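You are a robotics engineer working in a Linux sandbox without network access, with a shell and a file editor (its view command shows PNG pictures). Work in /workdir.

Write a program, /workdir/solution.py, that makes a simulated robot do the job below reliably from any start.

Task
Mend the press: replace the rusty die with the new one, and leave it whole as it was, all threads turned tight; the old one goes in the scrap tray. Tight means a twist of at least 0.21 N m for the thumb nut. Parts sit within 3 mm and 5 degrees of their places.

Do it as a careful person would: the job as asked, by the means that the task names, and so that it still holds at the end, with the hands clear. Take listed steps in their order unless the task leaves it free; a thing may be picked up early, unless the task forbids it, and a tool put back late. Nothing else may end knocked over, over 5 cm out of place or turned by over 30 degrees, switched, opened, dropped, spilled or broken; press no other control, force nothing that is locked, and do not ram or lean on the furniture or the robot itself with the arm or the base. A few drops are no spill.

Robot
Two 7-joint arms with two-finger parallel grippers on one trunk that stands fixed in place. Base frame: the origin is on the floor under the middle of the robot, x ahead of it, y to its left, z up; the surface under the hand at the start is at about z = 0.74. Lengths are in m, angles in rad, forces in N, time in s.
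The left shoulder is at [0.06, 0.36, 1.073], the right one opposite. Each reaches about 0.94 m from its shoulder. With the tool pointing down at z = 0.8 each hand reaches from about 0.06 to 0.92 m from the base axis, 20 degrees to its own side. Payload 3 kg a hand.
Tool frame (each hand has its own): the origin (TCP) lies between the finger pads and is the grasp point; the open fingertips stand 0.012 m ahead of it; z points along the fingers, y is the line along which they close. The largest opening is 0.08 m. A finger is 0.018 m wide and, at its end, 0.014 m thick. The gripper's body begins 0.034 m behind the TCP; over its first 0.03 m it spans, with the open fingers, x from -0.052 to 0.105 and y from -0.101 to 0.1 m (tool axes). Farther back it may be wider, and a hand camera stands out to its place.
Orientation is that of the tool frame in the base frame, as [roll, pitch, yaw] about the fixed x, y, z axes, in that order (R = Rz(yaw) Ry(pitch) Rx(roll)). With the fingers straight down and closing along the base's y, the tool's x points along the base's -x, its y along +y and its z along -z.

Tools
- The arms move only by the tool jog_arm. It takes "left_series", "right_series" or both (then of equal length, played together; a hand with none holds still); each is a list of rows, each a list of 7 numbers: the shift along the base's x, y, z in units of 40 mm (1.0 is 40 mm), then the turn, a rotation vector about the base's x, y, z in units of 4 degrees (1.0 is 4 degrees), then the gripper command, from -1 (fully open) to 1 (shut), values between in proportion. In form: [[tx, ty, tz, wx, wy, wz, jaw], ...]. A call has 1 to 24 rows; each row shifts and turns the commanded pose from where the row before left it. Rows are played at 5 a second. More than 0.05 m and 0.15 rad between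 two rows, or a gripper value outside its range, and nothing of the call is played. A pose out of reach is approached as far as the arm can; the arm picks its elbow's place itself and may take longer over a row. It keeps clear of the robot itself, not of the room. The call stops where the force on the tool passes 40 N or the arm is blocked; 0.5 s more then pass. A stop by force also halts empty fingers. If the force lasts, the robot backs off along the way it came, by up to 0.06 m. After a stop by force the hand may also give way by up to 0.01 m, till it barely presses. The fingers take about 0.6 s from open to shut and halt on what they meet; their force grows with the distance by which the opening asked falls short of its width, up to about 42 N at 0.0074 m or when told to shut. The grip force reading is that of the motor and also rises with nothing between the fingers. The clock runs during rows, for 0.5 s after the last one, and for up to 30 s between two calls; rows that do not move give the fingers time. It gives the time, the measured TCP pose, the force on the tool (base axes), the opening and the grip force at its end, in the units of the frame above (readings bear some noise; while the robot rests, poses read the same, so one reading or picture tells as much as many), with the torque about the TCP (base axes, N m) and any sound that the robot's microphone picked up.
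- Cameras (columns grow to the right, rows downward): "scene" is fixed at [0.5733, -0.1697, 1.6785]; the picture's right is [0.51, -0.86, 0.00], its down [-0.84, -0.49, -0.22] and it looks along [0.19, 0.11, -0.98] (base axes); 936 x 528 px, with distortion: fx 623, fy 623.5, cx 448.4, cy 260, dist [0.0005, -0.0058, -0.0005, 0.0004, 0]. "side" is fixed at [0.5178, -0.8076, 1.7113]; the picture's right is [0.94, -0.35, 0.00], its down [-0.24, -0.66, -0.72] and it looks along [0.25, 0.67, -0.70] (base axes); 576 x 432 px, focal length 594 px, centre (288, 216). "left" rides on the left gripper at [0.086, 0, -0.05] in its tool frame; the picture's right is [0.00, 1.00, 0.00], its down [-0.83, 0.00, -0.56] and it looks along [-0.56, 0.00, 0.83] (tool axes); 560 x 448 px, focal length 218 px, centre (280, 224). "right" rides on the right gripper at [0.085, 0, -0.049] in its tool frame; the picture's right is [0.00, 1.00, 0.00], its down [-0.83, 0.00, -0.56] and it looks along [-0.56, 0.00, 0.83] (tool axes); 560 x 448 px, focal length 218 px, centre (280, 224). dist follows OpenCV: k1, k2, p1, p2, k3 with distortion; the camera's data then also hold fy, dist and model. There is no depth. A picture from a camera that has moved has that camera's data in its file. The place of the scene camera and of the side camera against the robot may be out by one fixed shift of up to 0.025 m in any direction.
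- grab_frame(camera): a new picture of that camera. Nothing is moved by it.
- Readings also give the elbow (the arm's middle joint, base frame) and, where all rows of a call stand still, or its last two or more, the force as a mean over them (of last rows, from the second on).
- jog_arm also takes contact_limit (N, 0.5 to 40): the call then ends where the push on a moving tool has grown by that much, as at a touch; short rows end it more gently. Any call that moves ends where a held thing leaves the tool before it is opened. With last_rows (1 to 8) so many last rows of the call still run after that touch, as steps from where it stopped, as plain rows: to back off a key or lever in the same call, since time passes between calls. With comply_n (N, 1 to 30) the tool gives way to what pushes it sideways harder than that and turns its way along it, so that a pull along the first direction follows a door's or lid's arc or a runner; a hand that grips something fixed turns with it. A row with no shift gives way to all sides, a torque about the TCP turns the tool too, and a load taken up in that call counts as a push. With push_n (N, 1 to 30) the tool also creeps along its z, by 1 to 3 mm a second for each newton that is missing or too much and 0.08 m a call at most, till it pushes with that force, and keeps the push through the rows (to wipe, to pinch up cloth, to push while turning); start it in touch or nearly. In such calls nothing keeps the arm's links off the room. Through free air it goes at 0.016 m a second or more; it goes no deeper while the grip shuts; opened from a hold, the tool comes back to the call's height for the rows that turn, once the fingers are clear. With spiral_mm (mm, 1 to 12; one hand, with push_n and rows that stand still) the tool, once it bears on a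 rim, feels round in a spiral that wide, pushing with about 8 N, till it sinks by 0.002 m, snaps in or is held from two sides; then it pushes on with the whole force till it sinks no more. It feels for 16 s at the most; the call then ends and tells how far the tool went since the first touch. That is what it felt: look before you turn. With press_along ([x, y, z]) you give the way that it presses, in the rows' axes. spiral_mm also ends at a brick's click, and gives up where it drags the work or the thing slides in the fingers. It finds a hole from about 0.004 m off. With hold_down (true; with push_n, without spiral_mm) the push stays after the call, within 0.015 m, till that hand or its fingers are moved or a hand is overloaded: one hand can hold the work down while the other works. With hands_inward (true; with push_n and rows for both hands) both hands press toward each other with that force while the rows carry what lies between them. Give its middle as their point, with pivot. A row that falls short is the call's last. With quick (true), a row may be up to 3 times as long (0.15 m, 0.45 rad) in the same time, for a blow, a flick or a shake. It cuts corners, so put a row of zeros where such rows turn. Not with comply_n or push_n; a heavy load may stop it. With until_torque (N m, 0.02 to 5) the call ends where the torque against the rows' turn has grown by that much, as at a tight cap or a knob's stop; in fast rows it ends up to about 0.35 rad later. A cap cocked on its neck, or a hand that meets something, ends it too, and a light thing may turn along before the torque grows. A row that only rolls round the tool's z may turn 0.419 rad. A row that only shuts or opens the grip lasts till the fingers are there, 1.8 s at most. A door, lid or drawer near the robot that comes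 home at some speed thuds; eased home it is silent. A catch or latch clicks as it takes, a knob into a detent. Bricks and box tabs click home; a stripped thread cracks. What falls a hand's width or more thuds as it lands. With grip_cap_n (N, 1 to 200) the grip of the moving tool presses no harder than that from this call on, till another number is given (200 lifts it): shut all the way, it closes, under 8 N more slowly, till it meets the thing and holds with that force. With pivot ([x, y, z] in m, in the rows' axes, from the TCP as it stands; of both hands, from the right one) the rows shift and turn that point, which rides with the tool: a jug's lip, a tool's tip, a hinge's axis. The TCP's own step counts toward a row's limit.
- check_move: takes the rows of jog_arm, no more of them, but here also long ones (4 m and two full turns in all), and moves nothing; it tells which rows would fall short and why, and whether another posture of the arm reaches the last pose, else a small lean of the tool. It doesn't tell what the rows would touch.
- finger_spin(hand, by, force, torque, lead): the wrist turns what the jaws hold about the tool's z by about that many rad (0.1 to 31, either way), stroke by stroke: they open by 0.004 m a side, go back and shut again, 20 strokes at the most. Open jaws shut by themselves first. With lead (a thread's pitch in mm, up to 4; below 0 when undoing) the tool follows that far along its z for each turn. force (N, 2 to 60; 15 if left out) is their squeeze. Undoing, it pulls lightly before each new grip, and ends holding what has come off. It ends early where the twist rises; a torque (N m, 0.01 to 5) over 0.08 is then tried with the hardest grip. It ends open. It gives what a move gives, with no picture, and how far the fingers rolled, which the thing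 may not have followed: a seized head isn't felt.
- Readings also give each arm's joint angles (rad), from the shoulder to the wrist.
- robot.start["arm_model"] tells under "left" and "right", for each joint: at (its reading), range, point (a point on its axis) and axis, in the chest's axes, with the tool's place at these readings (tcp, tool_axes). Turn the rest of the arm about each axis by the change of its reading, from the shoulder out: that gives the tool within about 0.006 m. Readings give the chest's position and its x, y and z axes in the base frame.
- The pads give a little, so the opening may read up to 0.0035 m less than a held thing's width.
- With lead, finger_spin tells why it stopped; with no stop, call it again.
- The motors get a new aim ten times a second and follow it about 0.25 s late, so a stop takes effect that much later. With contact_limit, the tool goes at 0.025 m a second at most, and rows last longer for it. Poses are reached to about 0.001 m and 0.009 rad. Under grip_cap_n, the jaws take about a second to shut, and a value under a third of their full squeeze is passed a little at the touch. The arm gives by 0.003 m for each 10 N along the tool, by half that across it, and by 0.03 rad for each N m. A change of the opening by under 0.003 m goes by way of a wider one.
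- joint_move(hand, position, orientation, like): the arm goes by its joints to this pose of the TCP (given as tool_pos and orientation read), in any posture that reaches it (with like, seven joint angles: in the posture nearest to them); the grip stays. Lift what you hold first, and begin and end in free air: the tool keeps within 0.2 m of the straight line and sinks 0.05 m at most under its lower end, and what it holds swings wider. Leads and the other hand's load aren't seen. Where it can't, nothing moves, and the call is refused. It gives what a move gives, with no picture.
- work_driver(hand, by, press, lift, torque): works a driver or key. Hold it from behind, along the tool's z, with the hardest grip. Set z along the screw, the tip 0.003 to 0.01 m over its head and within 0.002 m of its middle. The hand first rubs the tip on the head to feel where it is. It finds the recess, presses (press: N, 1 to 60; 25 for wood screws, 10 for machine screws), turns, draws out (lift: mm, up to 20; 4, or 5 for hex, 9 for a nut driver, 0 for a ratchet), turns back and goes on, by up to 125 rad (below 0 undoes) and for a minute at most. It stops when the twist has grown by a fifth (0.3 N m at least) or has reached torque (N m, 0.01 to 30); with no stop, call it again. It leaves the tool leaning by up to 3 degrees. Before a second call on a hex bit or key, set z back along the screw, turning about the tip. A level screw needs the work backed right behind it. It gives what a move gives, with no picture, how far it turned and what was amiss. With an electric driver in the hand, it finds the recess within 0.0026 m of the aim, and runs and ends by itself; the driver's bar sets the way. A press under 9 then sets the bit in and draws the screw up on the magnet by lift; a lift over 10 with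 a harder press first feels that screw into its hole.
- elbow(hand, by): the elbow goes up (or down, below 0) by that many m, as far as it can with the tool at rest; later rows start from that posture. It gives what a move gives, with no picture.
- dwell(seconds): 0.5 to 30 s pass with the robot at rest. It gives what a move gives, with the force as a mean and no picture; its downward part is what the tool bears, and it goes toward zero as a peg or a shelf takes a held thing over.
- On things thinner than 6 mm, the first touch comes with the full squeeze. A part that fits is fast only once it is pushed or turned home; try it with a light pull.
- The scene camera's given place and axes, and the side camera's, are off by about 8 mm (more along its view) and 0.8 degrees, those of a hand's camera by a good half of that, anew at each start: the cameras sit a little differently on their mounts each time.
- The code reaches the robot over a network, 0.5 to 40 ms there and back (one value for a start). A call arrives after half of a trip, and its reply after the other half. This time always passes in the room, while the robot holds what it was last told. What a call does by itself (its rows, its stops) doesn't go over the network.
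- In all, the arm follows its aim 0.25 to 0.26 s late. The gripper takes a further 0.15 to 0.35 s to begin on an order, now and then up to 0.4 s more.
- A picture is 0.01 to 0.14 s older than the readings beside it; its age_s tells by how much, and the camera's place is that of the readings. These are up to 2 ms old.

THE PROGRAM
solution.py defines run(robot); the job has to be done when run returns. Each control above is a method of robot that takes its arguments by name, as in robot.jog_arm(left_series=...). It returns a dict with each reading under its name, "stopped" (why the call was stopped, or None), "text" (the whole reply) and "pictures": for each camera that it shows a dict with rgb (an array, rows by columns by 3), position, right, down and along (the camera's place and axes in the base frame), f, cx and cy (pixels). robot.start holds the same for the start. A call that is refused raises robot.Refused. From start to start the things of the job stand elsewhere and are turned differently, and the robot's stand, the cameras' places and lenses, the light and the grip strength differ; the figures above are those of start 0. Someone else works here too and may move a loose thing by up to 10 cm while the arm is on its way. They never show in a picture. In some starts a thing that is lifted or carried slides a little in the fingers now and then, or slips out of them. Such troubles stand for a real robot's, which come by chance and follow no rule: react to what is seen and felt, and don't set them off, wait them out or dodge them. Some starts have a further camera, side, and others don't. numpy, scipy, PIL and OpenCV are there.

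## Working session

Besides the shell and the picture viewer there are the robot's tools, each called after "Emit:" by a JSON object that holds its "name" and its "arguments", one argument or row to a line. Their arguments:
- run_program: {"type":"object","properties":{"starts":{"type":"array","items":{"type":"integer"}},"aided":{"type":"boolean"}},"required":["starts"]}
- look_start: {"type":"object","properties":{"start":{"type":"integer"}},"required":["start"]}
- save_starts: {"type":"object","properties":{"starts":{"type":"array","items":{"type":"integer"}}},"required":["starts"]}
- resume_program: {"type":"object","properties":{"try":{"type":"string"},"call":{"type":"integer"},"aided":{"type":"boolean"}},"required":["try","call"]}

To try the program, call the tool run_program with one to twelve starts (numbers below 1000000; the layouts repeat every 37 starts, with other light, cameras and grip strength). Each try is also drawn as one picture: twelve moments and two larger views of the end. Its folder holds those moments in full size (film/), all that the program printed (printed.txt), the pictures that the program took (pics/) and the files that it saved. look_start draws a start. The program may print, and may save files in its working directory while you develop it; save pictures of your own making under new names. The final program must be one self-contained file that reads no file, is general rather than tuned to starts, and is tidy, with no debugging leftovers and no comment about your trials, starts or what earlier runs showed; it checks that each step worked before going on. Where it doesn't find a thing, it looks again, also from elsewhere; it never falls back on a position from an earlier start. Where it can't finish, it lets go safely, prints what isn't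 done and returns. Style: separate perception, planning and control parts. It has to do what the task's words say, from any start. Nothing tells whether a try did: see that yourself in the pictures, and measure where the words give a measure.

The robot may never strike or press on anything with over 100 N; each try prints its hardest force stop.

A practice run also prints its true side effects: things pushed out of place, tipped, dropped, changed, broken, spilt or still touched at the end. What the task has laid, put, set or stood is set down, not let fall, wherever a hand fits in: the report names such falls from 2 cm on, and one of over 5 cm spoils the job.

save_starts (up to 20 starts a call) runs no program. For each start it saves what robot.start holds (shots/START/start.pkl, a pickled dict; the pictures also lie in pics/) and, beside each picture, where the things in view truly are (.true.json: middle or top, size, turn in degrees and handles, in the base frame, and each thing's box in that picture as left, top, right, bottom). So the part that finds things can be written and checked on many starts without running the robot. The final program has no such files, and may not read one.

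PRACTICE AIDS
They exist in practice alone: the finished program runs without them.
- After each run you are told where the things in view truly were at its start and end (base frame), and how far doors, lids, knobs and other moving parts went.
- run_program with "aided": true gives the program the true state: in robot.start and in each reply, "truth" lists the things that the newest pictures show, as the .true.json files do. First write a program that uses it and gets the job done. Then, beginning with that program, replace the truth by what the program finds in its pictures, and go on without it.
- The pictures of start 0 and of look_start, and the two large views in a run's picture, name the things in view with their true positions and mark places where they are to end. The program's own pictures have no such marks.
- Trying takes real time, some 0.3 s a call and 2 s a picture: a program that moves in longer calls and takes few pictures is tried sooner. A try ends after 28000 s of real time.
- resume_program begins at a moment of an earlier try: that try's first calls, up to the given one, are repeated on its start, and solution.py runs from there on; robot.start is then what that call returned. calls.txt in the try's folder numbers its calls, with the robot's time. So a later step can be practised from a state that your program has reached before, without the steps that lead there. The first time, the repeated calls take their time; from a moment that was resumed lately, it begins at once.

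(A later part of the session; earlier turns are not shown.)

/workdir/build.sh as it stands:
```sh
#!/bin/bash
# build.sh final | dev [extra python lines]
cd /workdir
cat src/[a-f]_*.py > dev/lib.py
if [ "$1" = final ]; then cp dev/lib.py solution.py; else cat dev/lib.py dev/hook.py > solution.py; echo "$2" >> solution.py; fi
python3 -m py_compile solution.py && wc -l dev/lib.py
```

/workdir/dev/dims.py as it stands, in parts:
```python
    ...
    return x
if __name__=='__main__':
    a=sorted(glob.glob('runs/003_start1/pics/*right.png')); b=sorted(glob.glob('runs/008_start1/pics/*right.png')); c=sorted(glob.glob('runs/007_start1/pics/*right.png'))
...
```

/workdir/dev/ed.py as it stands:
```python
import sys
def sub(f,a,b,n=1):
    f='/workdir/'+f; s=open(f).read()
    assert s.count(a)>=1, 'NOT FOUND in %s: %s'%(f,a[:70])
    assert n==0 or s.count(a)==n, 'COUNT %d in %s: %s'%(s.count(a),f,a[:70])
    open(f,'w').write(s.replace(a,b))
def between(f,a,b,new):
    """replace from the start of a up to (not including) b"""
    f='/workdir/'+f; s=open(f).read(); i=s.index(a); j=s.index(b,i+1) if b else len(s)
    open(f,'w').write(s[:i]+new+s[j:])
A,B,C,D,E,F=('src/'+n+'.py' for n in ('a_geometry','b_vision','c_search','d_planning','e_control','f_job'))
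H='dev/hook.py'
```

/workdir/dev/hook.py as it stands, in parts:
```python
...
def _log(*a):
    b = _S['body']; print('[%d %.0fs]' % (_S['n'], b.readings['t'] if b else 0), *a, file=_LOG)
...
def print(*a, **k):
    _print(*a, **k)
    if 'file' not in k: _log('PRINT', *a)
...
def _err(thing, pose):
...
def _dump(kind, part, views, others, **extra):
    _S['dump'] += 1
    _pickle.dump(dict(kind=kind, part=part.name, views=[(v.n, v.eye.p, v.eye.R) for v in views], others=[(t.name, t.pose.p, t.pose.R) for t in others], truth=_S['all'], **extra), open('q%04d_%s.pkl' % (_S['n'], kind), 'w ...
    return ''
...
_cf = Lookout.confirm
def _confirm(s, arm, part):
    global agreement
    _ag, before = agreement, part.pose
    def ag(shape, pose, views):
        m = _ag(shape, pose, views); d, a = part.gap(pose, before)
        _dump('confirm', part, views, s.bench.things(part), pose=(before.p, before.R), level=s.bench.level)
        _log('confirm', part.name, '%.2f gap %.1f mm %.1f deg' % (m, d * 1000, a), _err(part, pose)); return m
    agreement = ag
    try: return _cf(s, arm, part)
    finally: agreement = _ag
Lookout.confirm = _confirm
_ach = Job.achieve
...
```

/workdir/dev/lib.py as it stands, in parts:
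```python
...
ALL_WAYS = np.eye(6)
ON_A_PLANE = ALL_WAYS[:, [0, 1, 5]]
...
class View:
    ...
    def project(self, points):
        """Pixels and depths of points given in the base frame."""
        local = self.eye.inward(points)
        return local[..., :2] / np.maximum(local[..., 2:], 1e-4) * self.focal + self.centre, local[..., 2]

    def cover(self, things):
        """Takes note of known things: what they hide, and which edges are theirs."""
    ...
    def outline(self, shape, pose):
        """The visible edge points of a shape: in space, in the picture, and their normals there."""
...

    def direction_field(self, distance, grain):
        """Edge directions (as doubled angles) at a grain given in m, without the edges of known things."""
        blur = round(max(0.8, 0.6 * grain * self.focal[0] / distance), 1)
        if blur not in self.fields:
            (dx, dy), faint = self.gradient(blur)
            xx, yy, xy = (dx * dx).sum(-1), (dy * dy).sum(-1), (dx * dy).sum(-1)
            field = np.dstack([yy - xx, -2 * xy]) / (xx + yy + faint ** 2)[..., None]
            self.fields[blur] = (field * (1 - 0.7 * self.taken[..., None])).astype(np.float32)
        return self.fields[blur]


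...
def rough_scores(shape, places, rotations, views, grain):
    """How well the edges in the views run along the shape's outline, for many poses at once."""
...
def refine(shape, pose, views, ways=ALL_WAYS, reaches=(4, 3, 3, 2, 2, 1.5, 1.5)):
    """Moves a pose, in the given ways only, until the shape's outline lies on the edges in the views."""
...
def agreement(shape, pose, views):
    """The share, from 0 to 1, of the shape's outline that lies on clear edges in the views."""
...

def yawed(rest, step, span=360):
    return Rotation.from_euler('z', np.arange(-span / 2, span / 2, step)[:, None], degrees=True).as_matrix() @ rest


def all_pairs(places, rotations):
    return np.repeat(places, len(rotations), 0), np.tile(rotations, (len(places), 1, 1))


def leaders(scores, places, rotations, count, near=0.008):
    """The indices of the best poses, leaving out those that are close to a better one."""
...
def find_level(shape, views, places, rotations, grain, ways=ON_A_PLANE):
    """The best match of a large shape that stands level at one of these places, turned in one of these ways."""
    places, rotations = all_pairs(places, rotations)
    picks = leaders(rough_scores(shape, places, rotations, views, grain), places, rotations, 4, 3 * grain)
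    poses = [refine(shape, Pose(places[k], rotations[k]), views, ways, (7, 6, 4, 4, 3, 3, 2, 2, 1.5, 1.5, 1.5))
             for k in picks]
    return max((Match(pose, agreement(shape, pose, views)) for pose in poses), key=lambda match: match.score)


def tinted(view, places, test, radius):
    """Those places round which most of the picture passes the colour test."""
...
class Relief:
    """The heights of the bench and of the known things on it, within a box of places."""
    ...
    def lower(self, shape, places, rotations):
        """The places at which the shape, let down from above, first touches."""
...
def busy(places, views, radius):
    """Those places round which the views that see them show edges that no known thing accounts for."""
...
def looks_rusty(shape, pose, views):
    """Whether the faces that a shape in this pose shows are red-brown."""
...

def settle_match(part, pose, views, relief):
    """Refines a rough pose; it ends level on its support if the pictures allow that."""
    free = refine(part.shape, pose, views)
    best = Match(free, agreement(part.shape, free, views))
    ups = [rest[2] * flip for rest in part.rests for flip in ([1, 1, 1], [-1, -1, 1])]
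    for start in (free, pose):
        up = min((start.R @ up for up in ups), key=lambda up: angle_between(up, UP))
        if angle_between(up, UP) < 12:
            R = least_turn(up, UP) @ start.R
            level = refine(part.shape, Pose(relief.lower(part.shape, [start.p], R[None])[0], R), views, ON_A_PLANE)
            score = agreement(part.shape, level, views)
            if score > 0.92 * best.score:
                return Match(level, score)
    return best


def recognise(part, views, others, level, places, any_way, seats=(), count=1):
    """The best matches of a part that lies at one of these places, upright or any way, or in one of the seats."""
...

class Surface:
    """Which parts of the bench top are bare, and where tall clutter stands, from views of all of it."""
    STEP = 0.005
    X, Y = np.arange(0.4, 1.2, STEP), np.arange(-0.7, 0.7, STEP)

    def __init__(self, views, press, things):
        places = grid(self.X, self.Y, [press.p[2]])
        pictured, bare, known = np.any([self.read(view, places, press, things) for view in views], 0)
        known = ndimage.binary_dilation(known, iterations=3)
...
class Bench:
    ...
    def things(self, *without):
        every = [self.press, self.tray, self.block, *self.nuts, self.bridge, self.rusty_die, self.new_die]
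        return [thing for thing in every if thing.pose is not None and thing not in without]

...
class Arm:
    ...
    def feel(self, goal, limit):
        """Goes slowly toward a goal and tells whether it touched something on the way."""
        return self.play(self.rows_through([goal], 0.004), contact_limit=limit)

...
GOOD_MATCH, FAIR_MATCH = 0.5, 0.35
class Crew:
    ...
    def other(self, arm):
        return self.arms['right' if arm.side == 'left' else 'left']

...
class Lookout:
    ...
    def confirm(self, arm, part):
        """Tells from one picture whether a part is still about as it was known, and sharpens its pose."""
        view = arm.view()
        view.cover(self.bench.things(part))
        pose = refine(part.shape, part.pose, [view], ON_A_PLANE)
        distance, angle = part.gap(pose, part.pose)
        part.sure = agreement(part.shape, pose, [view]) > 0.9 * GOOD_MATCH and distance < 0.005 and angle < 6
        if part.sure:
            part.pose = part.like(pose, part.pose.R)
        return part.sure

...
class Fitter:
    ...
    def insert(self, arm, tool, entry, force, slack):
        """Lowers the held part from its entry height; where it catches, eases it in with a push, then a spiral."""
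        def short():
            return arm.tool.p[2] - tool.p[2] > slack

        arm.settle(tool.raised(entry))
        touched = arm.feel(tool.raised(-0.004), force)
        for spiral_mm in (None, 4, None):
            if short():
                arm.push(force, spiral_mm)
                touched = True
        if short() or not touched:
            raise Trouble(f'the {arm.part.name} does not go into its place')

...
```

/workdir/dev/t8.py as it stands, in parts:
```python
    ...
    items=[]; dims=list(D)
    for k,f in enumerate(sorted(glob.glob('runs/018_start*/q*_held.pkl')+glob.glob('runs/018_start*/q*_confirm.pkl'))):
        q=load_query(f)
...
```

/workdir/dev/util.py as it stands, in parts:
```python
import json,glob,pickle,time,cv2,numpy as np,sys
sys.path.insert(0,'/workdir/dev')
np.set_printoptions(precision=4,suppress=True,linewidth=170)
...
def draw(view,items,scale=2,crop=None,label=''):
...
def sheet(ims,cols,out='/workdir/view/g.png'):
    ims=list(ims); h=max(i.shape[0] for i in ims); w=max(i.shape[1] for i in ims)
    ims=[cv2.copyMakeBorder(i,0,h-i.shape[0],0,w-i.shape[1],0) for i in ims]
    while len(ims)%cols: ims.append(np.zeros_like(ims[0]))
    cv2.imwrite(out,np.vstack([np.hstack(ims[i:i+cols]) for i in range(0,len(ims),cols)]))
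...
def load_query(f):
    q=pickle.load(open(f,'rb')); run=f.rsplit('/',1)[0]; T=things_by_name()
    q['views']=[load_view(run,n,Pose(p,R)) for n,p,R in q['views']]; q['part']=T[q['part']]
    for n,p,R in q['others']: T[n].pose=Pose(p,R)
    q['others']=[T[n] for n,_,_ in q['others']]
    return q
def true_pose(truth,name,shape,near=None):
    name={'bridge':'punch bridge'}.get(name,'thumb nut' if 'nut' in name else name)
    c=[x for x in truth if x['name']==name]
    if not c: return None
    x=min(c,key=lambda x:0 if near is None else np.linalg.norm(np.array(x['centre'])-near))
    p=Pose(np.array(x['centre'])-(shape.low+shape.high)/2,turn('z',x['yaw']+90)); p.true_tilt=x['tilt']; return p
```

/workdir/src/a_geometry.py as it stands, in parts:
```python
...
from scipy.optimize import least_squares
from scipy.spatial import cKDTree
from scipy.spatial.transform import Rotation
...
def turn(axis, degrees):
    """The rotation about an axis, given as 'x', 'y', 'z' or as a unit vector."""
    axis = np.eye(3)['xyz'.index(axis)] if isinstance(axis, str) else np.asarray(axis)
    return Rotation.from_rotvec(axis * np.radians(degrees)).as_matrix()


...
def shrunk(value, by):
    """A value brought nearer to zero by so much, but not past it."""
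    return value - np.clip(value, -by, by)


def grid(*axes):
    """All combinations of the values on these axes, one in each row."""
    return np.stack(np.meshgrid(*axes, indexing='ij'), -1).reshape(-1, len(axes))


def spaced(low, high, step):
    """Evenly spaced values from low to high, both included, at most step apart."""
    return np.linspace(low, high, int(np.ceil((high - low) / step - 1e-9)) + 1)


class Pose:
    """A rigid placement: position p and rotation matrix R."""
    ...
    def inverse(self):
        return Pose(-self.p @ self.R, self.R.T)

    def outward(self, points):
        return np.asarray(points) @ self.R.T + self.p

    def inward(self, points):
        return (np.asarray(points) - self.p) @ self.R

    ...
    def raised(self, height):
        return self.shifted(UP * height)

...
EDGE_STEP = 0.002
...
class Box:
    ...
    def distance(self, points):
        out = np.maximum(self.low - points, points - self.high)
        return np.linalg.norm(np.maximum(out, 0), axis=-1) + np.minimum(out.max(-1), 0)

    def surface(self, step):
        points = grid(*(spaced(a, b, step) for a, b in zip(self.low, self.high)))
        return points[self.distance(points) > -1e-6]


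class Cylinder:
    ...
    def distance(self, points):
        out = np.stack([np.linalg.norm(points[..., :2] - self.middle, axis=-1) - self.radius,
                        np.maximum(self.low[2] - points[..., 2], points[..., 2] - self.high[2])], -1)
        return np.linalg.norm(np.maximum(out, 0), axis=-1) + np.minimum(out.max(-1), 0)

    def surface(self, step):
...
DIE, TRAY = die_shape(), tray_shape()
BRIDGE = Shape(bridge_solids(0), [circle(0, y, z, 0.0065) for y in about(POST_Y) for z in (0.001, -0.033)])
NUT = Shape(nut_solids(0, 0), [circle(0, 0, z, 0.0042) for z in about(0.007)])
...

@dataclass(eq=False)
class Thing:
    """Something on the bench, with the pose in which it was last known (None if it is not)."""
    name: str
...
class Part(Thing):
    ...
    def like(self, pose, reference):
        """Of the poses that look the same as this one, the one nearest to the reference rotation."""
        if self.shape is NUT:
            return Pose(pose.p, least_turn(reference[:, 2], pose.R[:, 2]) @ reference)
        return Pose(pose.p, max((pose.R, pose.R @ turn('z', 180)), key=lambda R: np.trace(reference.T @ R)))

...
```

```bash
cd /workdir && cat > dev/t9.py <<'E'
from util import *
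ims=[]
for f in sys.argv[1:]:
    q=load_query(f); part=q['part']; vs=q['views']
    t=time.time(); r=recognise(part,vs,q['others'],q['level'],q['places'].astype(float),q['any_way'],[Pose(*s) for s in q['seats']],q['count'])
    tp=true_pose(q['truth'],part.name,part.shape,r[0].pose.p if r else None); tr=refine(part.shape,tp,vs,ON_A_PLANE)
    print(f,'%.1fs'%(time.time()-t),'true %.2f'%agreement(part.shape,tr,vs),tp.true_tilt,[(round(m.score,2),round(m.pose.tilt)) for m in r])
    for v in vs[:2]:
        ims.append(draw(v,[(part.shape,tr)]+[(part.shape,m.pose) for m in r[:1]],4,400,label=f[9:]))
        c=v.project(tr.p)[0].astype(int); ims.append(cv2.resize(np.clip(v.rgb[c[1]-50:c[1]+50,c[0]-50:c[0]+50,::-1],0,255).astype(np.uint8),(400,400),interpolation=cv2.INTER_CUBIC))
sheet(ims,4)
E
python3 dev/t9.py runs/019_start4/q0189_rec.pkl runs/019_start3/q0201_rec.pkl runs/019_start3/q0177_rec.pkl runs/019_start4/q0246_rec.pkl && echo OK
```

```text
runs/019_start4/q0189_rec.pkl 2.7s true 0.65 0 [(np.float64(0.57), 12)]
runs/019_start3/q0201_rec.pkl 2.7s true 0.57 0 [(np.float64(0.59), 97)]
runs/019_start3/q0177_rec.pkl 3.6s true 0.56 0 [(np.float64(0.64), 180)]
runs/019_start4/q0246_rec.pkl 2.0s true 0.46 90 [(np.float64(0.65), 180)]
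OK
```

View /workdir/view/g.png

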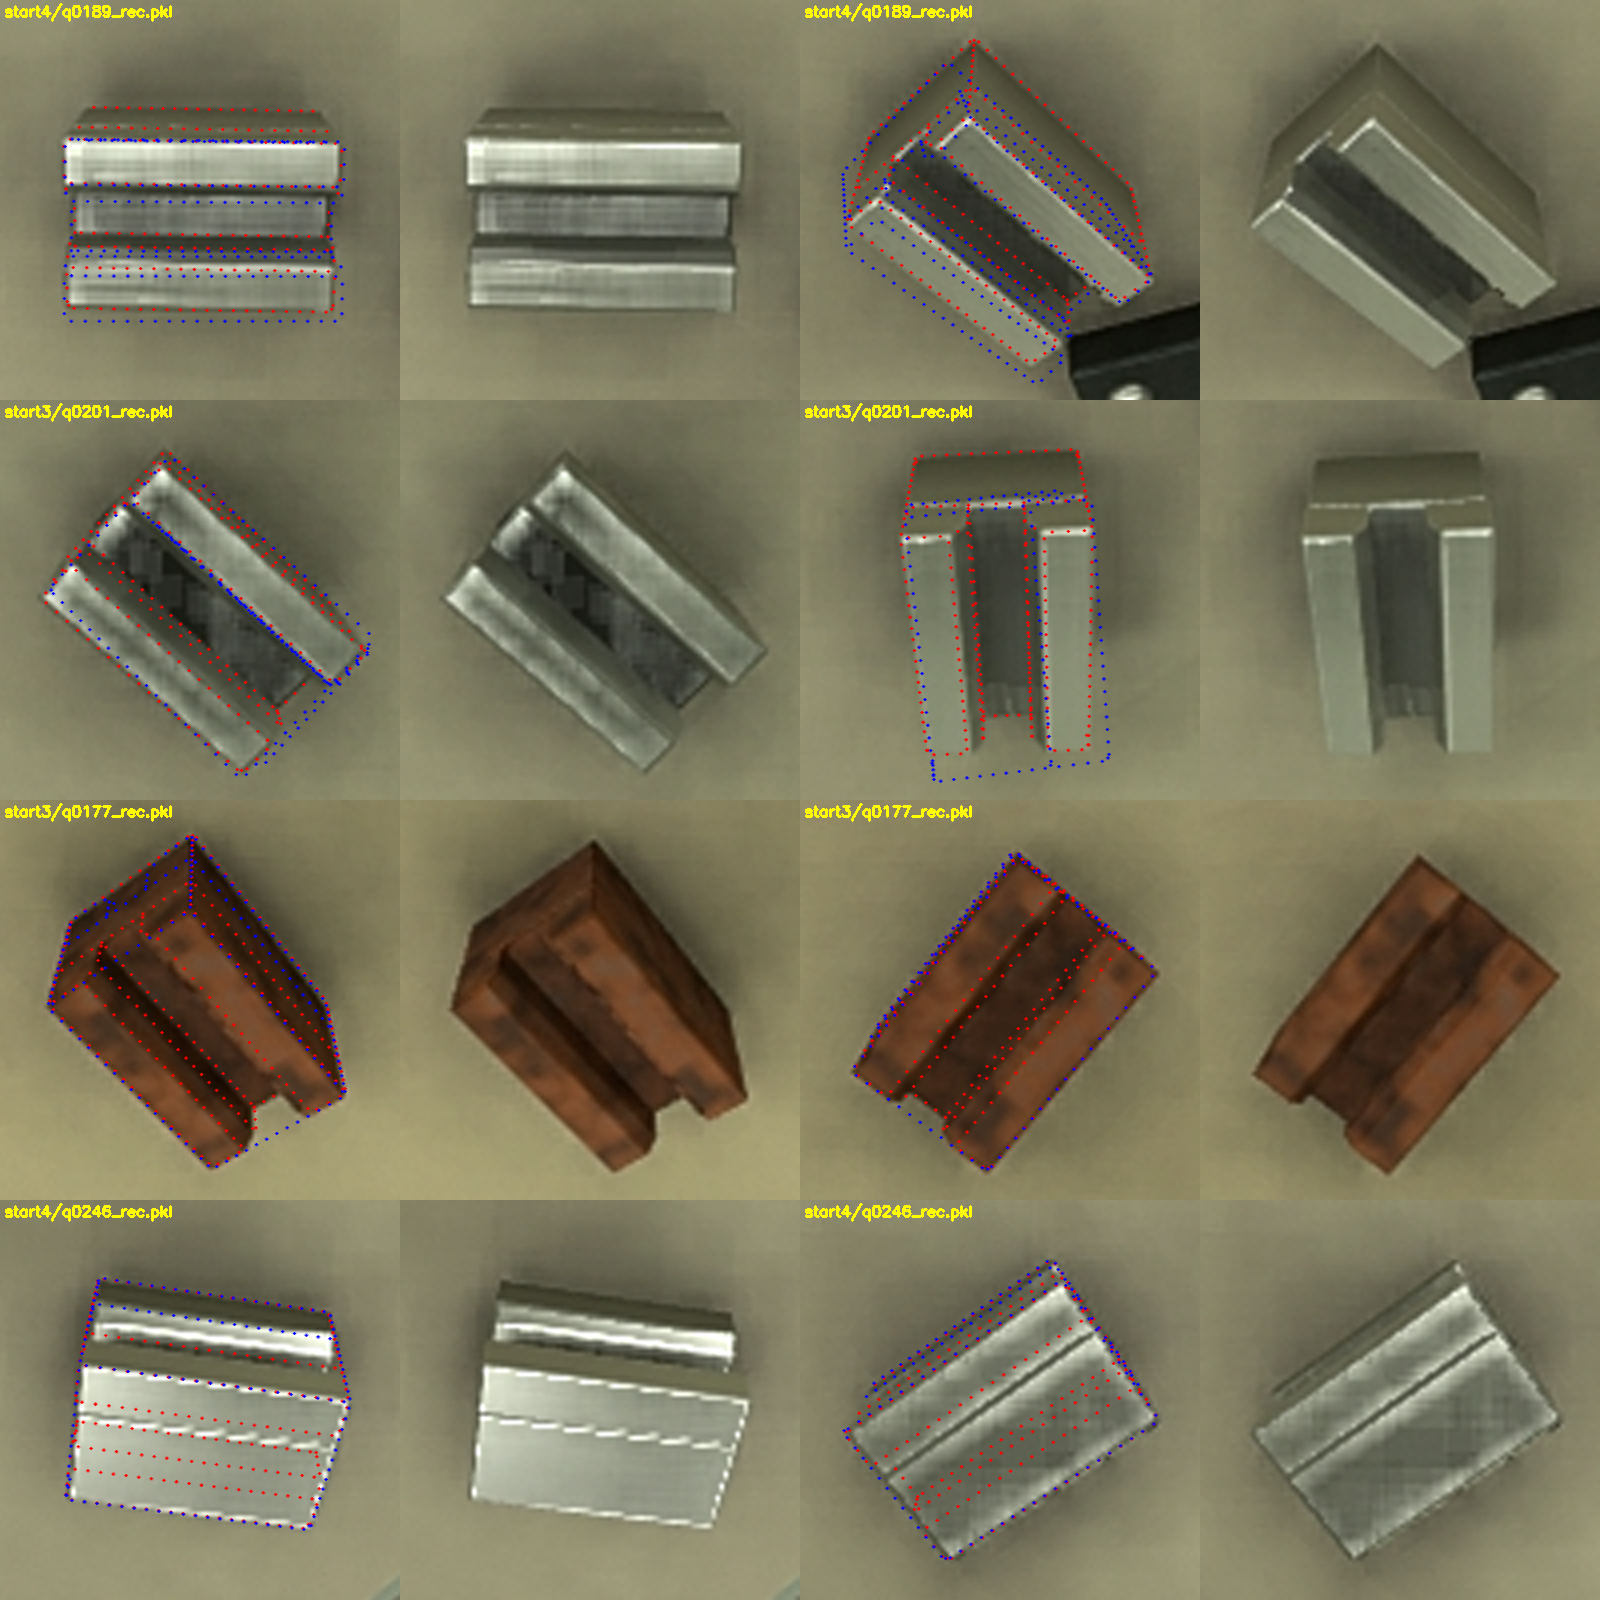

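```bash
cd /workdir && cat > /tmp/e.py <<'X'
import sys; sys.path.insert(0,'/workdir/dev')
from ed import *
sub(A,"from scipy.spatial import cKDTree","from scipy.spatial import ConvexHull, cKDTree")
sub(B,'''    def direction_field(self''','''    @functools.cached_property
    def crests(self):
        """The pixels on which edges run, with the normals of those edges and how clear they are."""
        dx, dy = self.slope
        xx, yy, xy = (dx * dx).sum(-1), (dy * dy).sum(-1), (dx * dy).sum(-1)
        angle, strength = 0.5 * np.arctan2(2 * xy, xx - yy), xx + yy
        pixels, normals = np.dstack(np.meshgrid(*map(np.arange, self.size))), np.dstack([np.cos(angle), np.sin(angle)])
        beside = [cv2.remap(strength, (pixels + way * normals).astype(np.float32), None, cv2.INTER_LINEAR)
                  for way in (-1, 1)]
        crest = strength > np.maximum(np.maximum(*beside), self.faint ** 2)
        return pixels[crest], normals[crest], strength[crest] / (strength[crest] + 4 * self.faint ** 2)

    def direction_field(self''')
open('/workdir/'+B,'a').write('''

def coverage(shape, pose, views):
    """The share, from 0 to 1, of the edges in and close round the shape's picture that its outline accounts for."""
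    total, count = 0.0, 12.0
    for view in views:
        points, pixels, normals = view.outline(shape, pose)
        if len(pixels) < 10:
            continue
        depth = view.project(points)[1].mean()
        margin, gap = view.focal[0] / depth * np.array([0.004, EDGE_STEP])
        spots, ways, clear = view.crests
        near = np.flatnonzero(((spots > pixels.min(0) - margin) & (spots < pixels.max(0) + margin)).all(1))
        sides, cells = ConvexHull(pixels, qhull_options='QJ').equations, view.cells(spots[near])
        near = near[((spots[near] @ sides[:, :2].T + sides[:, 2]).max(1) < margin)
                    & (view.taken[cells] == 0) & (view.depth[cells] > depth - 0.01)]
        distances, nearest = cKDTree(pixels).query(spots[near], 4)
        offsets = ((spots[near, None] - pixels[nearest]) * normals[nearest]).sum(-1)
        along = (np.abs((ways[near, None] * normals[nearest]).sum(-1)) > 0.85) & (distances < gap + 1.5)
        total += (clear[near] * (along * np.exp(-0.5 * (offsets / 1.3) ** 2)).max(1, initial=0)).sum()
        count += clear[near].sum()
    return total / count


@dataclass
class Match:
    pose: Pose
    score: float


def rated(shape, pose, views):
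    """A pose with a score that is high only if outline and picture each account for the other."""
    return Match(pose, np.sqrt(agreement(shape, pose, views) * coverage(shape, pose, views)))


def best_of(matches):
    return max(matches, key=lambda match: match.score)
''')
between(C,"\n@dataclass\nclass Match","\ndef yawed","\n")
sub(C,"    return max((Match(pose, agreement(shape, pose, views)) for pose in poses), key=lambda match: match.score)\n\n\ndef tinted","    return best_of(Match(pose, agreement(shape, pose, views)) for pose in poses)\n\n\ndef tinted")
between(C,"def settle_match(","class Surface:",'''def home_in(shape, places, rotations, views, relief, wobble, count):
    """The best poses on the relief among those given and ever finer variations of them, turned by about the wobble."""
    random = np.random.default_rng(0)
    for spread, kept in ((1.0, 30), (0.7, 20), (0.45, 10), (0.3, 6), (0.0, 0)):
        places = relief.lower(shape, places, rotations)
        scores = rough_scores(shape, places, rotations, views, max(0.0015, 0.003 * spread))
        picks = leaders(scores, places, rotations, kept + count, 0.002 + 0.004 * spread)
        if spread:
            picks = np.repeat(picks, 200 if wobble[0] else 50)
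            turns = Rotation.from_rotvec(random.normal(0, spread, (len(picks), 3)) * wobble, degrees=True)
            places = places[picks] + random.normal(0, 0.003 * spread, (len(picks), 3))
            rotations = turns.as_matrix() @ rotations[picks]
    return [Pose(places[k], rotations[k]) for k in picks]


def propped(shape, pose, others):
    """Whether a shape in this pose touches one of the other things."""
    points = pose.outward(shape.surface(0.003))
    return any(thing.shape.distance(thing.pose.inward(points)).min() < 0.002 for thing in others)


def recognise(part, views, others, level, places, any_way, seats=(), count=1):
    """The best matches of a part that lies at one of these places, upright or any way, or in one of the seats.

    A part is taken to lie on one of its sides unless a slanting pose fits clearly better.
    """
    for view in views:
        view.cover(others)
    shape, relief = part.shape, Relief(others, level, places)
    places = busy(places, views, 0.022)
    matches = [rated(shape, refine(shape, seat, views, ALL_WAYS[:, :3]), views) for seat in seats]
    step, lying = 5 if shape is BRIDGE else 12, []
    for rest in part.rests[:None if any_way else 1] if len(places) else ():
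        span = 360 if abs(rest[2, 2]) < 1 else step if shape is NUT else 180
        poses = home_in(shape, *all_pairs(places, yawed(rest, step, span)), views, relief, [0, 0, step / 2], 2 * count)
        matches += [rated(shape, refine(shape, pose, views, ON_A_PLANE), views) for pose in poses]
        lying += poses
    if any_way and lying:
        starts = np.array([pose.p for pose in lying]), np.array([pose.R for pose in lying])
        for pose in home_in(shape, *starts, views, relief, [20, 20, step], 3 * count) + [best_of(matches).pose]:
            slanting = rated(shape, refine(shape, pose, views), views)
            matches.append(Match(slanting.pose, slanting.score * (0.94 if propped(shape, pose, others) else 0.85)))
    best = []
    for match in sorted(matches, key=lambda match: -match.score):
        if (all(np.linalg.norm(match.pose.p - other.pose.p) > 0.03 for other in best)
                and (shape is not DIE or part.rusty == looks_rusty(DIE, match.pose, views))):
            best.append(match)
    return best[:count]


def find_held(part, view, held):
    """The pose of a held part in the tool frame, sought round the one believed; it can slide along the pads."""
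    tool = view.hand.pose
    view.cover([])
    slides = grid(spaced(-0.014, 0.014, 0.002), [-0.001, 0, 0.001], spaced(-0.006, 0.016, 0.002))
    pitches = Rotation.from_euler('y', spaced(-40, 40, 4)[:, None], degrees=True).as_matrix()
    places, rotations = all_pairs(tool.outward(held.p + slides), tool.R @ pitches @ held.R)
    scores = rough_scores(part.shape, places, rotations, [view], 0.0015)
    scores -= 0.1 * np.linalg.norm(rotations - tool.R @ held.R, axis=(1, 2))
    ways = np.kron(np.eye(2), tool.R)[:, [0, 1, 2, 4]]
    starts = [tool @ held] + [Pose(places[k], rotations[k]) for k in leaders(scores, places, rotations, 8, 0.003)]
    matches = [rated(part.shape, refine(part.shape, start, [view], ways), [view]) for start in starts]
    best = matches[0] if matches[0].score > 0.93 * best_of(matches).score else best_of(matches)
    found = part.like(tool.inverse() @ best.pose, held.R)
    shift, pitch = found.p - held.p, Rotation.from_matrix(found.R @ held.R.T).as_rotvec(degrees=True)[1]
    sight = held.p - tool.inward(view.eye.p)
    sight /= np.linalg.norm(sight)
    doubt = shift @ sight - shift[2] * sight[2]          # one picture tells depth and pitch only roughly
    return Match(Pose(found.p - sight * np.clip(doubt, -0.0025, 0.0025), turn('y', shrunk(pitch, 1.5)) @ held.R),
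                 best.score)


''')
sub(C,'''    doubt = shift @ sight - shift[2] * sight[2]          # one picture tells depth and pitch only roughly
    return Match(Pose(found.p - sight * np.clip(doubt, -0.0025, 0.0025), turn('y', shrunk(pitch, 1.5)) @ held.R),
                 best.score)''','''    # One picture tells depth and pitch only roughly: within that doubt, take the part to have slid straight down.
    depth = np.clip(shift[0] / sight[0], -0.0025, 0.0025)
    return Match(Pose(found.p - sight * depth, turn('y', shrunk(pitch, 1.5)) @ held.R), best.score)''')
sub(F,"part.sure = agreement(part.shape, pose, [view]) > 0.9 * GOOD_MATCH","part.sure = rated(part.shape, pose, [view]).score > 0.9 * GOOD_MATCH")
sub(F,"touched = arm.feel(tool.raised(-0.004), force)","touched = arm.feel(tool.raised(-0.012), 0.8 * force)")
between(H,"    global agreement\n","Lookout.confirm = _confirm",'''    global rated
    _ag, before = rated, part.pose
    def ag(shape, pose, views):
        m = _ag(shape, pose, views); d, a = part.gap(pose, before)
        _dump('confirm', part, views, s.bench.things(part), pose=(before.p, before.R), level=s.bench.level)
        _log('confirm', part.name, '%.2f gap %.1f mm %.1f deg' % (m.score, d * 1000, a), _err(part, pose)); return m
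    rated = ag
    try: return _cf(s, arm, part)
    finally: rated = _ag
''')
X
python3 /tmp/e.py; ./build.sh dev ""; cat > dev/evalq.py <<'E'
from util import *
import multiprocessing as mp, os
cv2.setNumThreads(1)
def truth_of(q,near):
    n=q['part'].name; n={'bridge':'punch bridge'}.get(n,'thumb nut' if 'nut' in n else n)
    c=[x for x in q['truth'] if x['name']==n]
    return min(c,key=lambda x:np.linalg.norm(np.array(x['centre'])-near)) if c else None
def one(f):
    q=load_query(f); part=q['part']; vs=q['views']; t=time.time()
    if f.endswith('rec.pkl'):
        r=recognise(part,vs,q['others'],q['level'],q['places'].astype(float),q['any_way'],[Pose(*s) for s in q['seats']],q['count']); near=q['places'].mean(0)
    elif f.endswith('held.pkl'):
        held=Pose(*q['held']); m=find_held(part,vs[0],held); r=[Match(vs[0].hand.pose@m.pose,m.score)]; near=r[0].pose.p
    else:
        vs[0].cover(q['others']); r=[rated(part.shape,refine(part.shape,Pose(*q['pose']),vs,ON_A_PLANE),vs)]; near=r[0].pose.p
    s='%-28s %-9s %d'%(f[5:-4].replace('_start','/'),part.name[-9:],len(vs))
    if not r: x=truth_of(q,near); return s+' NONE true %s'%(x and (x['centre'],x['tilt']),)
    m=r[0]; mid=m.pose.outward((part.shape.low+part.shape.high)/2); x=truth_of(q,mid)
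    if x is None: return s+' %.2f NOTRUTH %s'%(m.score,mid)
    e=(mid-x['centre'])*1000; bad=np.linalg.norm(e)>2.5 or abs(m.pose.tilt-x['tilt'])>5
    return s+' %.2f err %s tilt %.0f/%s %s %.1fs %s'%(m.score,e.round(1),m.pose.tilt,x['tilt'],[round(float(k.score),2) for k in r[1:]] or '',time.time()-t,'BAD' if bad else '')
if __name__=='__main__':
    with mp.Pool(2) as p:
        for s in p.imap(one,sys.argv[1:]): print(s,flush=True)
E
export OMP_NUM_THREADS=1 OPENBLAS_NUM_THREADS=1; time python3 dev/evalq.py runs/019_*/q*rec.pkl
```

```text
1865 dev/lib.py
019/10/q0027_rec             new die   3 0.73 err [-0.7  0.1  0.4] tilt 0/0  3.2s 
019/10/q0159_rec             rusty die 2 0.54 err [-0.3 -0.   0.4] tilt 0/0  4.0s 
019/10/q0193_rec             new die   2 0.55 err [-0.1  0.3  0.4] tilt 0/0  3.9s 
019/10/q0236_rec             bridge    2 0.66 err [-0.6 -0.6 -0.1] tilt 0/0  16.1s 
019/10/q0242_rec             bridge    3 0.68 err [-0.5 -0.3 -0.1] tilt 0/0  15.5s 
019/10/q0305_rec             bridge    2 0.69 err [ 0.   0.5 -0.1] tilt 0/0  18.0s 
019/10/q0423_rec             thumb nut 2 0.66 err [-0.1 -0.4 -0.1] tilt 0/0  1.5s 
019/2/q0026_rec              new die   3 0.70 err [-1.4 -0.7  0.1] tilt 0/0 [0.49] 2.6s 
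019/2/q0165_rec              new die   2 0.62 err [-0.4 -0.1  0.1] tilt 0/0  2.2s 
019/3/q0027_rec              new die   3 0.71 err [ 0.  -0.1  0.4] tilt 0/0  2.5s 
019/3/q0171_rec              rusty die 2 0.71 err [-0.6 -0.2  0.4] tilt 0/0  3.3s 
019/3/q0177_rec              rusty die 3 0.59 err [0.2 0.5 0.4] tilt 0/0  4.7s 
019/3/q0196_rec              rusty die 2 0.51 err [-0.7  0.4 -0.1] tilt 90/90  3.4s 
019/3/q0201_rec              new die   2 0.54 err [0.4 0.1 0.4] tilt 0/0  3.6s 
019/3/q0208_rec              new die   2 0.60 err [ 0.1 -0.2  0.4] tilt 0/0  3.7s 
019/3/q0215_rec              new die   2 0.57 err [-0.5  0.5  0.4] tilt 0/0  3.6s 
019/3/q0222_rec              new die   2 0.51 err [-0.1  0.3  0.4] tilt 0/0  3.7s 
019/3/q0243_rec              new die   2 0.58 err [ 0.1 -0.2  0.4] tilt 0/0  3.3s 
019/3/q0303_rec              thumb nut 2 0.60 err [-0.2 -0.3 -0.1] tilt 0/0  1.6s 
019/3/q0309_rec              thumb nut 3 0.59 err [-0.5  0.2 -0.1] tilt 0/0  2.2s 
019/4/q0026_rec              new die   3 0.74 err [-0.8 -0.1  0.5] tilt 0/0  2.9s 
019/4/q0155_rec              bridge    2 0.71 err [ 0.  -0.2 -0.1] tilt 0/0  18.8s 
019/4/q0189_rec              new die   2 0.61 err [ 0.  -0.2  0.5] tilt 0/0  3.4s 
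019/4/q0198_rec              new die   2 0.58 err [-0.1 -0.2  0.5] tilt 0/0  3.4s 
019/4/q0221_rec              new die   2 0.53 err [-0.6  0.7 -0. ] tilt 90/90  2.6s 
019/4/q0230_rec              new die   2 0.49 err [-0.8  0.8  0.5] tilt 180/90  2.7s BAD
019/4/q0239_rec              new die   2 0.55 err [-0.4  0.4 -0. ] tilt 90/90  2.5s 
019/4/q0246_rec              new die   2 0.53 err [-0.2  0.5 -0. ] tilt 90/90  2.6s 
019/4/q0255_rec              new die   2 0.55 err [-0.6  0.3 -0. ] tilt 90/90  2.6s 
019/4/q0276_rec              new die   2 0.52 err [ 0.3 -0.  -0. ] tilt 90/90  2.5s 
019/4/q0293_rec              new die   2 0.55 err [-0.7  0.4 -0. ] tilt 90/90  2.3s 
019/4/q0300_rec              new die   3 0.29 err [234.1 122.7  14.5] tilt 90/90  5.1s BAD
019/4/q0309_rec              new die   3 0.64 err [-1.3  0.3 -0. ] tilt 90/90 [0.52, 0.46] 14.8s 
019/4/q0313_rec              new die   2 0.54 err [-0.7 -0.2 -0. ] tilt 90/90  2.0s 
019/7/q0026_rec              new die   3 0.70 err [ 0.4 -0.4 -0.2] tilt 0/0  2.9s 
019/7/q0163_rec              rusty die 2 0.55 err [ 0.2 -0.5 -0.2] tilt 0/0  3.4s 
019/7/q0168_rec              new die   2 0.60 err [-0.  -0.5 -0.2] tilt 0/0  3.0s 
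019/9/q0026_rec              new die   3 0.74 err [ 0.3  0.5 -0.2] tilt 0/0  2.6s 
019/9/q0173_rec              rusty die 2 0.52 err [-0.3  0.1 -0.2] tilt 0/0  3.4s 
019/9/q0181_rec              rusty die 3 0.62 err [ 0.4  1.3 -0.2] tilt 0/0  14.4s 
019/9/q0189_rec              rusty die 3 0.64 err [ 0.4  0.7 -0.2] tilt 0/0  13.6s 
019/9/q0193_rec              rusty die 2 0.50 err [ 0.2  0.8 -0.2] tilt 0/0  3.6s 
019/9/q0201_rec              rusty die 3 0.62 err [ 0.7  0.7 -0.2] tilt 0/0  13.2s 
019/9/q0205_rec              rusty die 2 0.52 err [ 0.3  0.6 -0.2] tilt 0/0  3.6s 
019/9/q0211_rec              rusty die 3 0.52 err [-0.2  0.4 -0.2] tilt 0/0  4.8s 
real	2m4.134s
user	3m58.046s
sys	0m2.916s
```

```bash
cd /workdir; export OMP_NUM_THREADS=1 OPENBLAS_NUM_THREADS=1; python3 dev/evalq.py runs/019_*/q*held.pkl > /tmp/h.txt; python3 dev/evalq.py runs/019_*/q*confirm.pkl > /tmp/c.txt; wc -l /tmp/h.txt /tmp/c.txt; grep BAD /tmp/h.txt; grep -v BAD /tmp/h.txt | grep -o ' 0\.[0-9][0-9] err' | sort | awk '{printf "%s ",$1}'; echo; grep BAD /tmp/c.txt;  grep -v BAD /tmp/c.txt | grep -o ' 0\.[0-9][0-9] err' | sort | awk '{printf "%s ",$1}'; echo; cat runs/019_start7/moves.txt | grep -n "stops so far" | head -2 | cut -c1-300
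```

```text
   66 /tmp/h.txt
   69 /tmp/c.txt
  135 total
019/10/q0286_held            bridge    1 0.48 err [ 0.2 -0.9  2.4] tilt 0/1  0.3s BAD
019/10/q0297_held            bridge    1 0.56 err [-0.4 -2.3  2.7] tilt 0/0  0.3s BAD
019/3/q0186_held             rusty die 1 0.39 err [12.5  1.8 -8.1] tilt 95/75  0.2s BAD
019/4/q0206_held             new die   1 0.42 err [0.5 0.1 0.9] tilt 22/70  0.2s BAD
019/4/q0212_held             new die   1 0.40 err [ 0.5 -0.3 -3.5] tilt 1/67  0.2s BAD
019/4/q0266_held             new die   1 0.39 err [-0.3 -0.5  2.3] tilt 105/90  0.2s BAD
019/7/q0291_held             thumb nut 1 0.45 err [-2.1 -0.9 -1.9] tilt 0/0  0.2s BAD
0.42 0.45 0.46 0.47 0.47 0.48 0.48 0.48 0.49 0.50 0.50 0.50 0.50 0.51 0.51 0.53 0.53 0.53 0.53 0.54 0.54 0.54 0.54 0.54 0.54 0.55 0.55 0.55 0.56 0.56 0.56 0.56 0.56 0.56 0.56 0.57 0.57 0.57 0.57 0.58 0.58 0.58 0.58 0.58 0.58 0.58 0.58 0.59 0.59 0.60 0.60 0.60 0.61 0.61 0.63 0.63 0.63 0.65 0.67 
019/10/q0231_confirm         bridge    1 0.00 err [64.7 37.  -0.1] tilt 0/0  0.1s BAD
019/3/q0179_confirm          rusty die 1 0.44 err [0.3 0.1 0.4] tilt 180/0  0.1s BAD
019/3/q0192_confirm          rusty die 1 0.14 err [16.3  2.2 -0.6] tilt 95/90  0.1s BAD
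019/3/q0203_confirm          new die   1 0.31 err [ 2.8 -2.3  1.1] tilt 97/0  0.1s BAD
019/3/q0210_confirm          new die   1 0.35 err [ 0.7  0.9 -0.3] tilt 101/0  0.1s BAD
019/3/q0217_confirm          new die   1 0.17 err [-4.2 -3.1  0.6] tilt 167/0  0.1s BAD
019/3/q0238_confirm          new die   1 0.29 err [3.9 5.3 0.4] tilt 0/0  0.1s BAD
019/3/q0298_confirm          thumb nut 1 0.00 err [-55.5  49.   -0.1] tilt 0/0  0.1s BAD
019/4/q0192_confirm          new die   1 0.40 err [-0.5 -2.3  3.5] tilt 12/0  0.1s BAD
019/4/q0200_confirm          new die   1 0.36 err [ 1.3 -1.6  0.3] tilt 102/0  0.1s BAD
019/4/q0224_confirm          new die   1 0.35 err [-0.7  4.3  0.5] tilt 171/90  0.1s BAD
019/4/q0233_confirm          new die   1 0.15 err [ 1.7 -0.3  2.7] tilt 163/90  0.0s BAD
019/4/q0241_confirm          new die   1 0.27 err [ 1.9 -0.6  0.6] tilt 166/90  0.1s BAD
019/4/q0249_confirm          new die   1 0.43 err [-1.7  0.   0.5] tilt 180/90  0.1s BAD
019/4/q0258_confirm          new die   1 0.44 err [-2.4 -0.2  0.5] tilt 180/90  0.1s BAD
019/7/q0159_confirm          rusty die 1 0.23 err [ 7.2 -1.1 -0.2] tilt 0/0  0.1s BAD
0.44 0.45 0.47 0.49 0.50 0.51 0.52 0.55 0.56 0.56 0.57 0.57 0.57 0.57 0.58 0.58 0.59 0.60 0.61 0.61 0.61 0.62 0.64 0.64 0.64 0.65 0.65 0.65 0.66 0.67 0.67 0.67 0.68 0.68 0.69 0.69 0.70 0.70 0.70 0.70 0.70 0.70 0.70 0.71 0.71 0.71 0.72 0.72 0.72 0.73 0.73 0.74 0.74 
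252:[286 517.2] jog_arm l 7 {'contact_limit': 5} [0.64, 0.288, 0.7526] [0.3, 0.1, -0.2] [0.0, 0.03, -0.02] 0.0422 0.2 stops so far: 1, the hardest at 40 N | stopped in row 7 (left hand): the force on the tool passed its limit at 40 N (the readings are from after the stop); the commanded pose is now 
253:[287 517.9] jog_arm l 1  [0.6407, 0.2876, 0.7525] [-1.1, 0.5, 2.9] [-0.03, -0.09, 0.0] 0.0419 0.0 stops so far: 1, the hardest at 40 N
```

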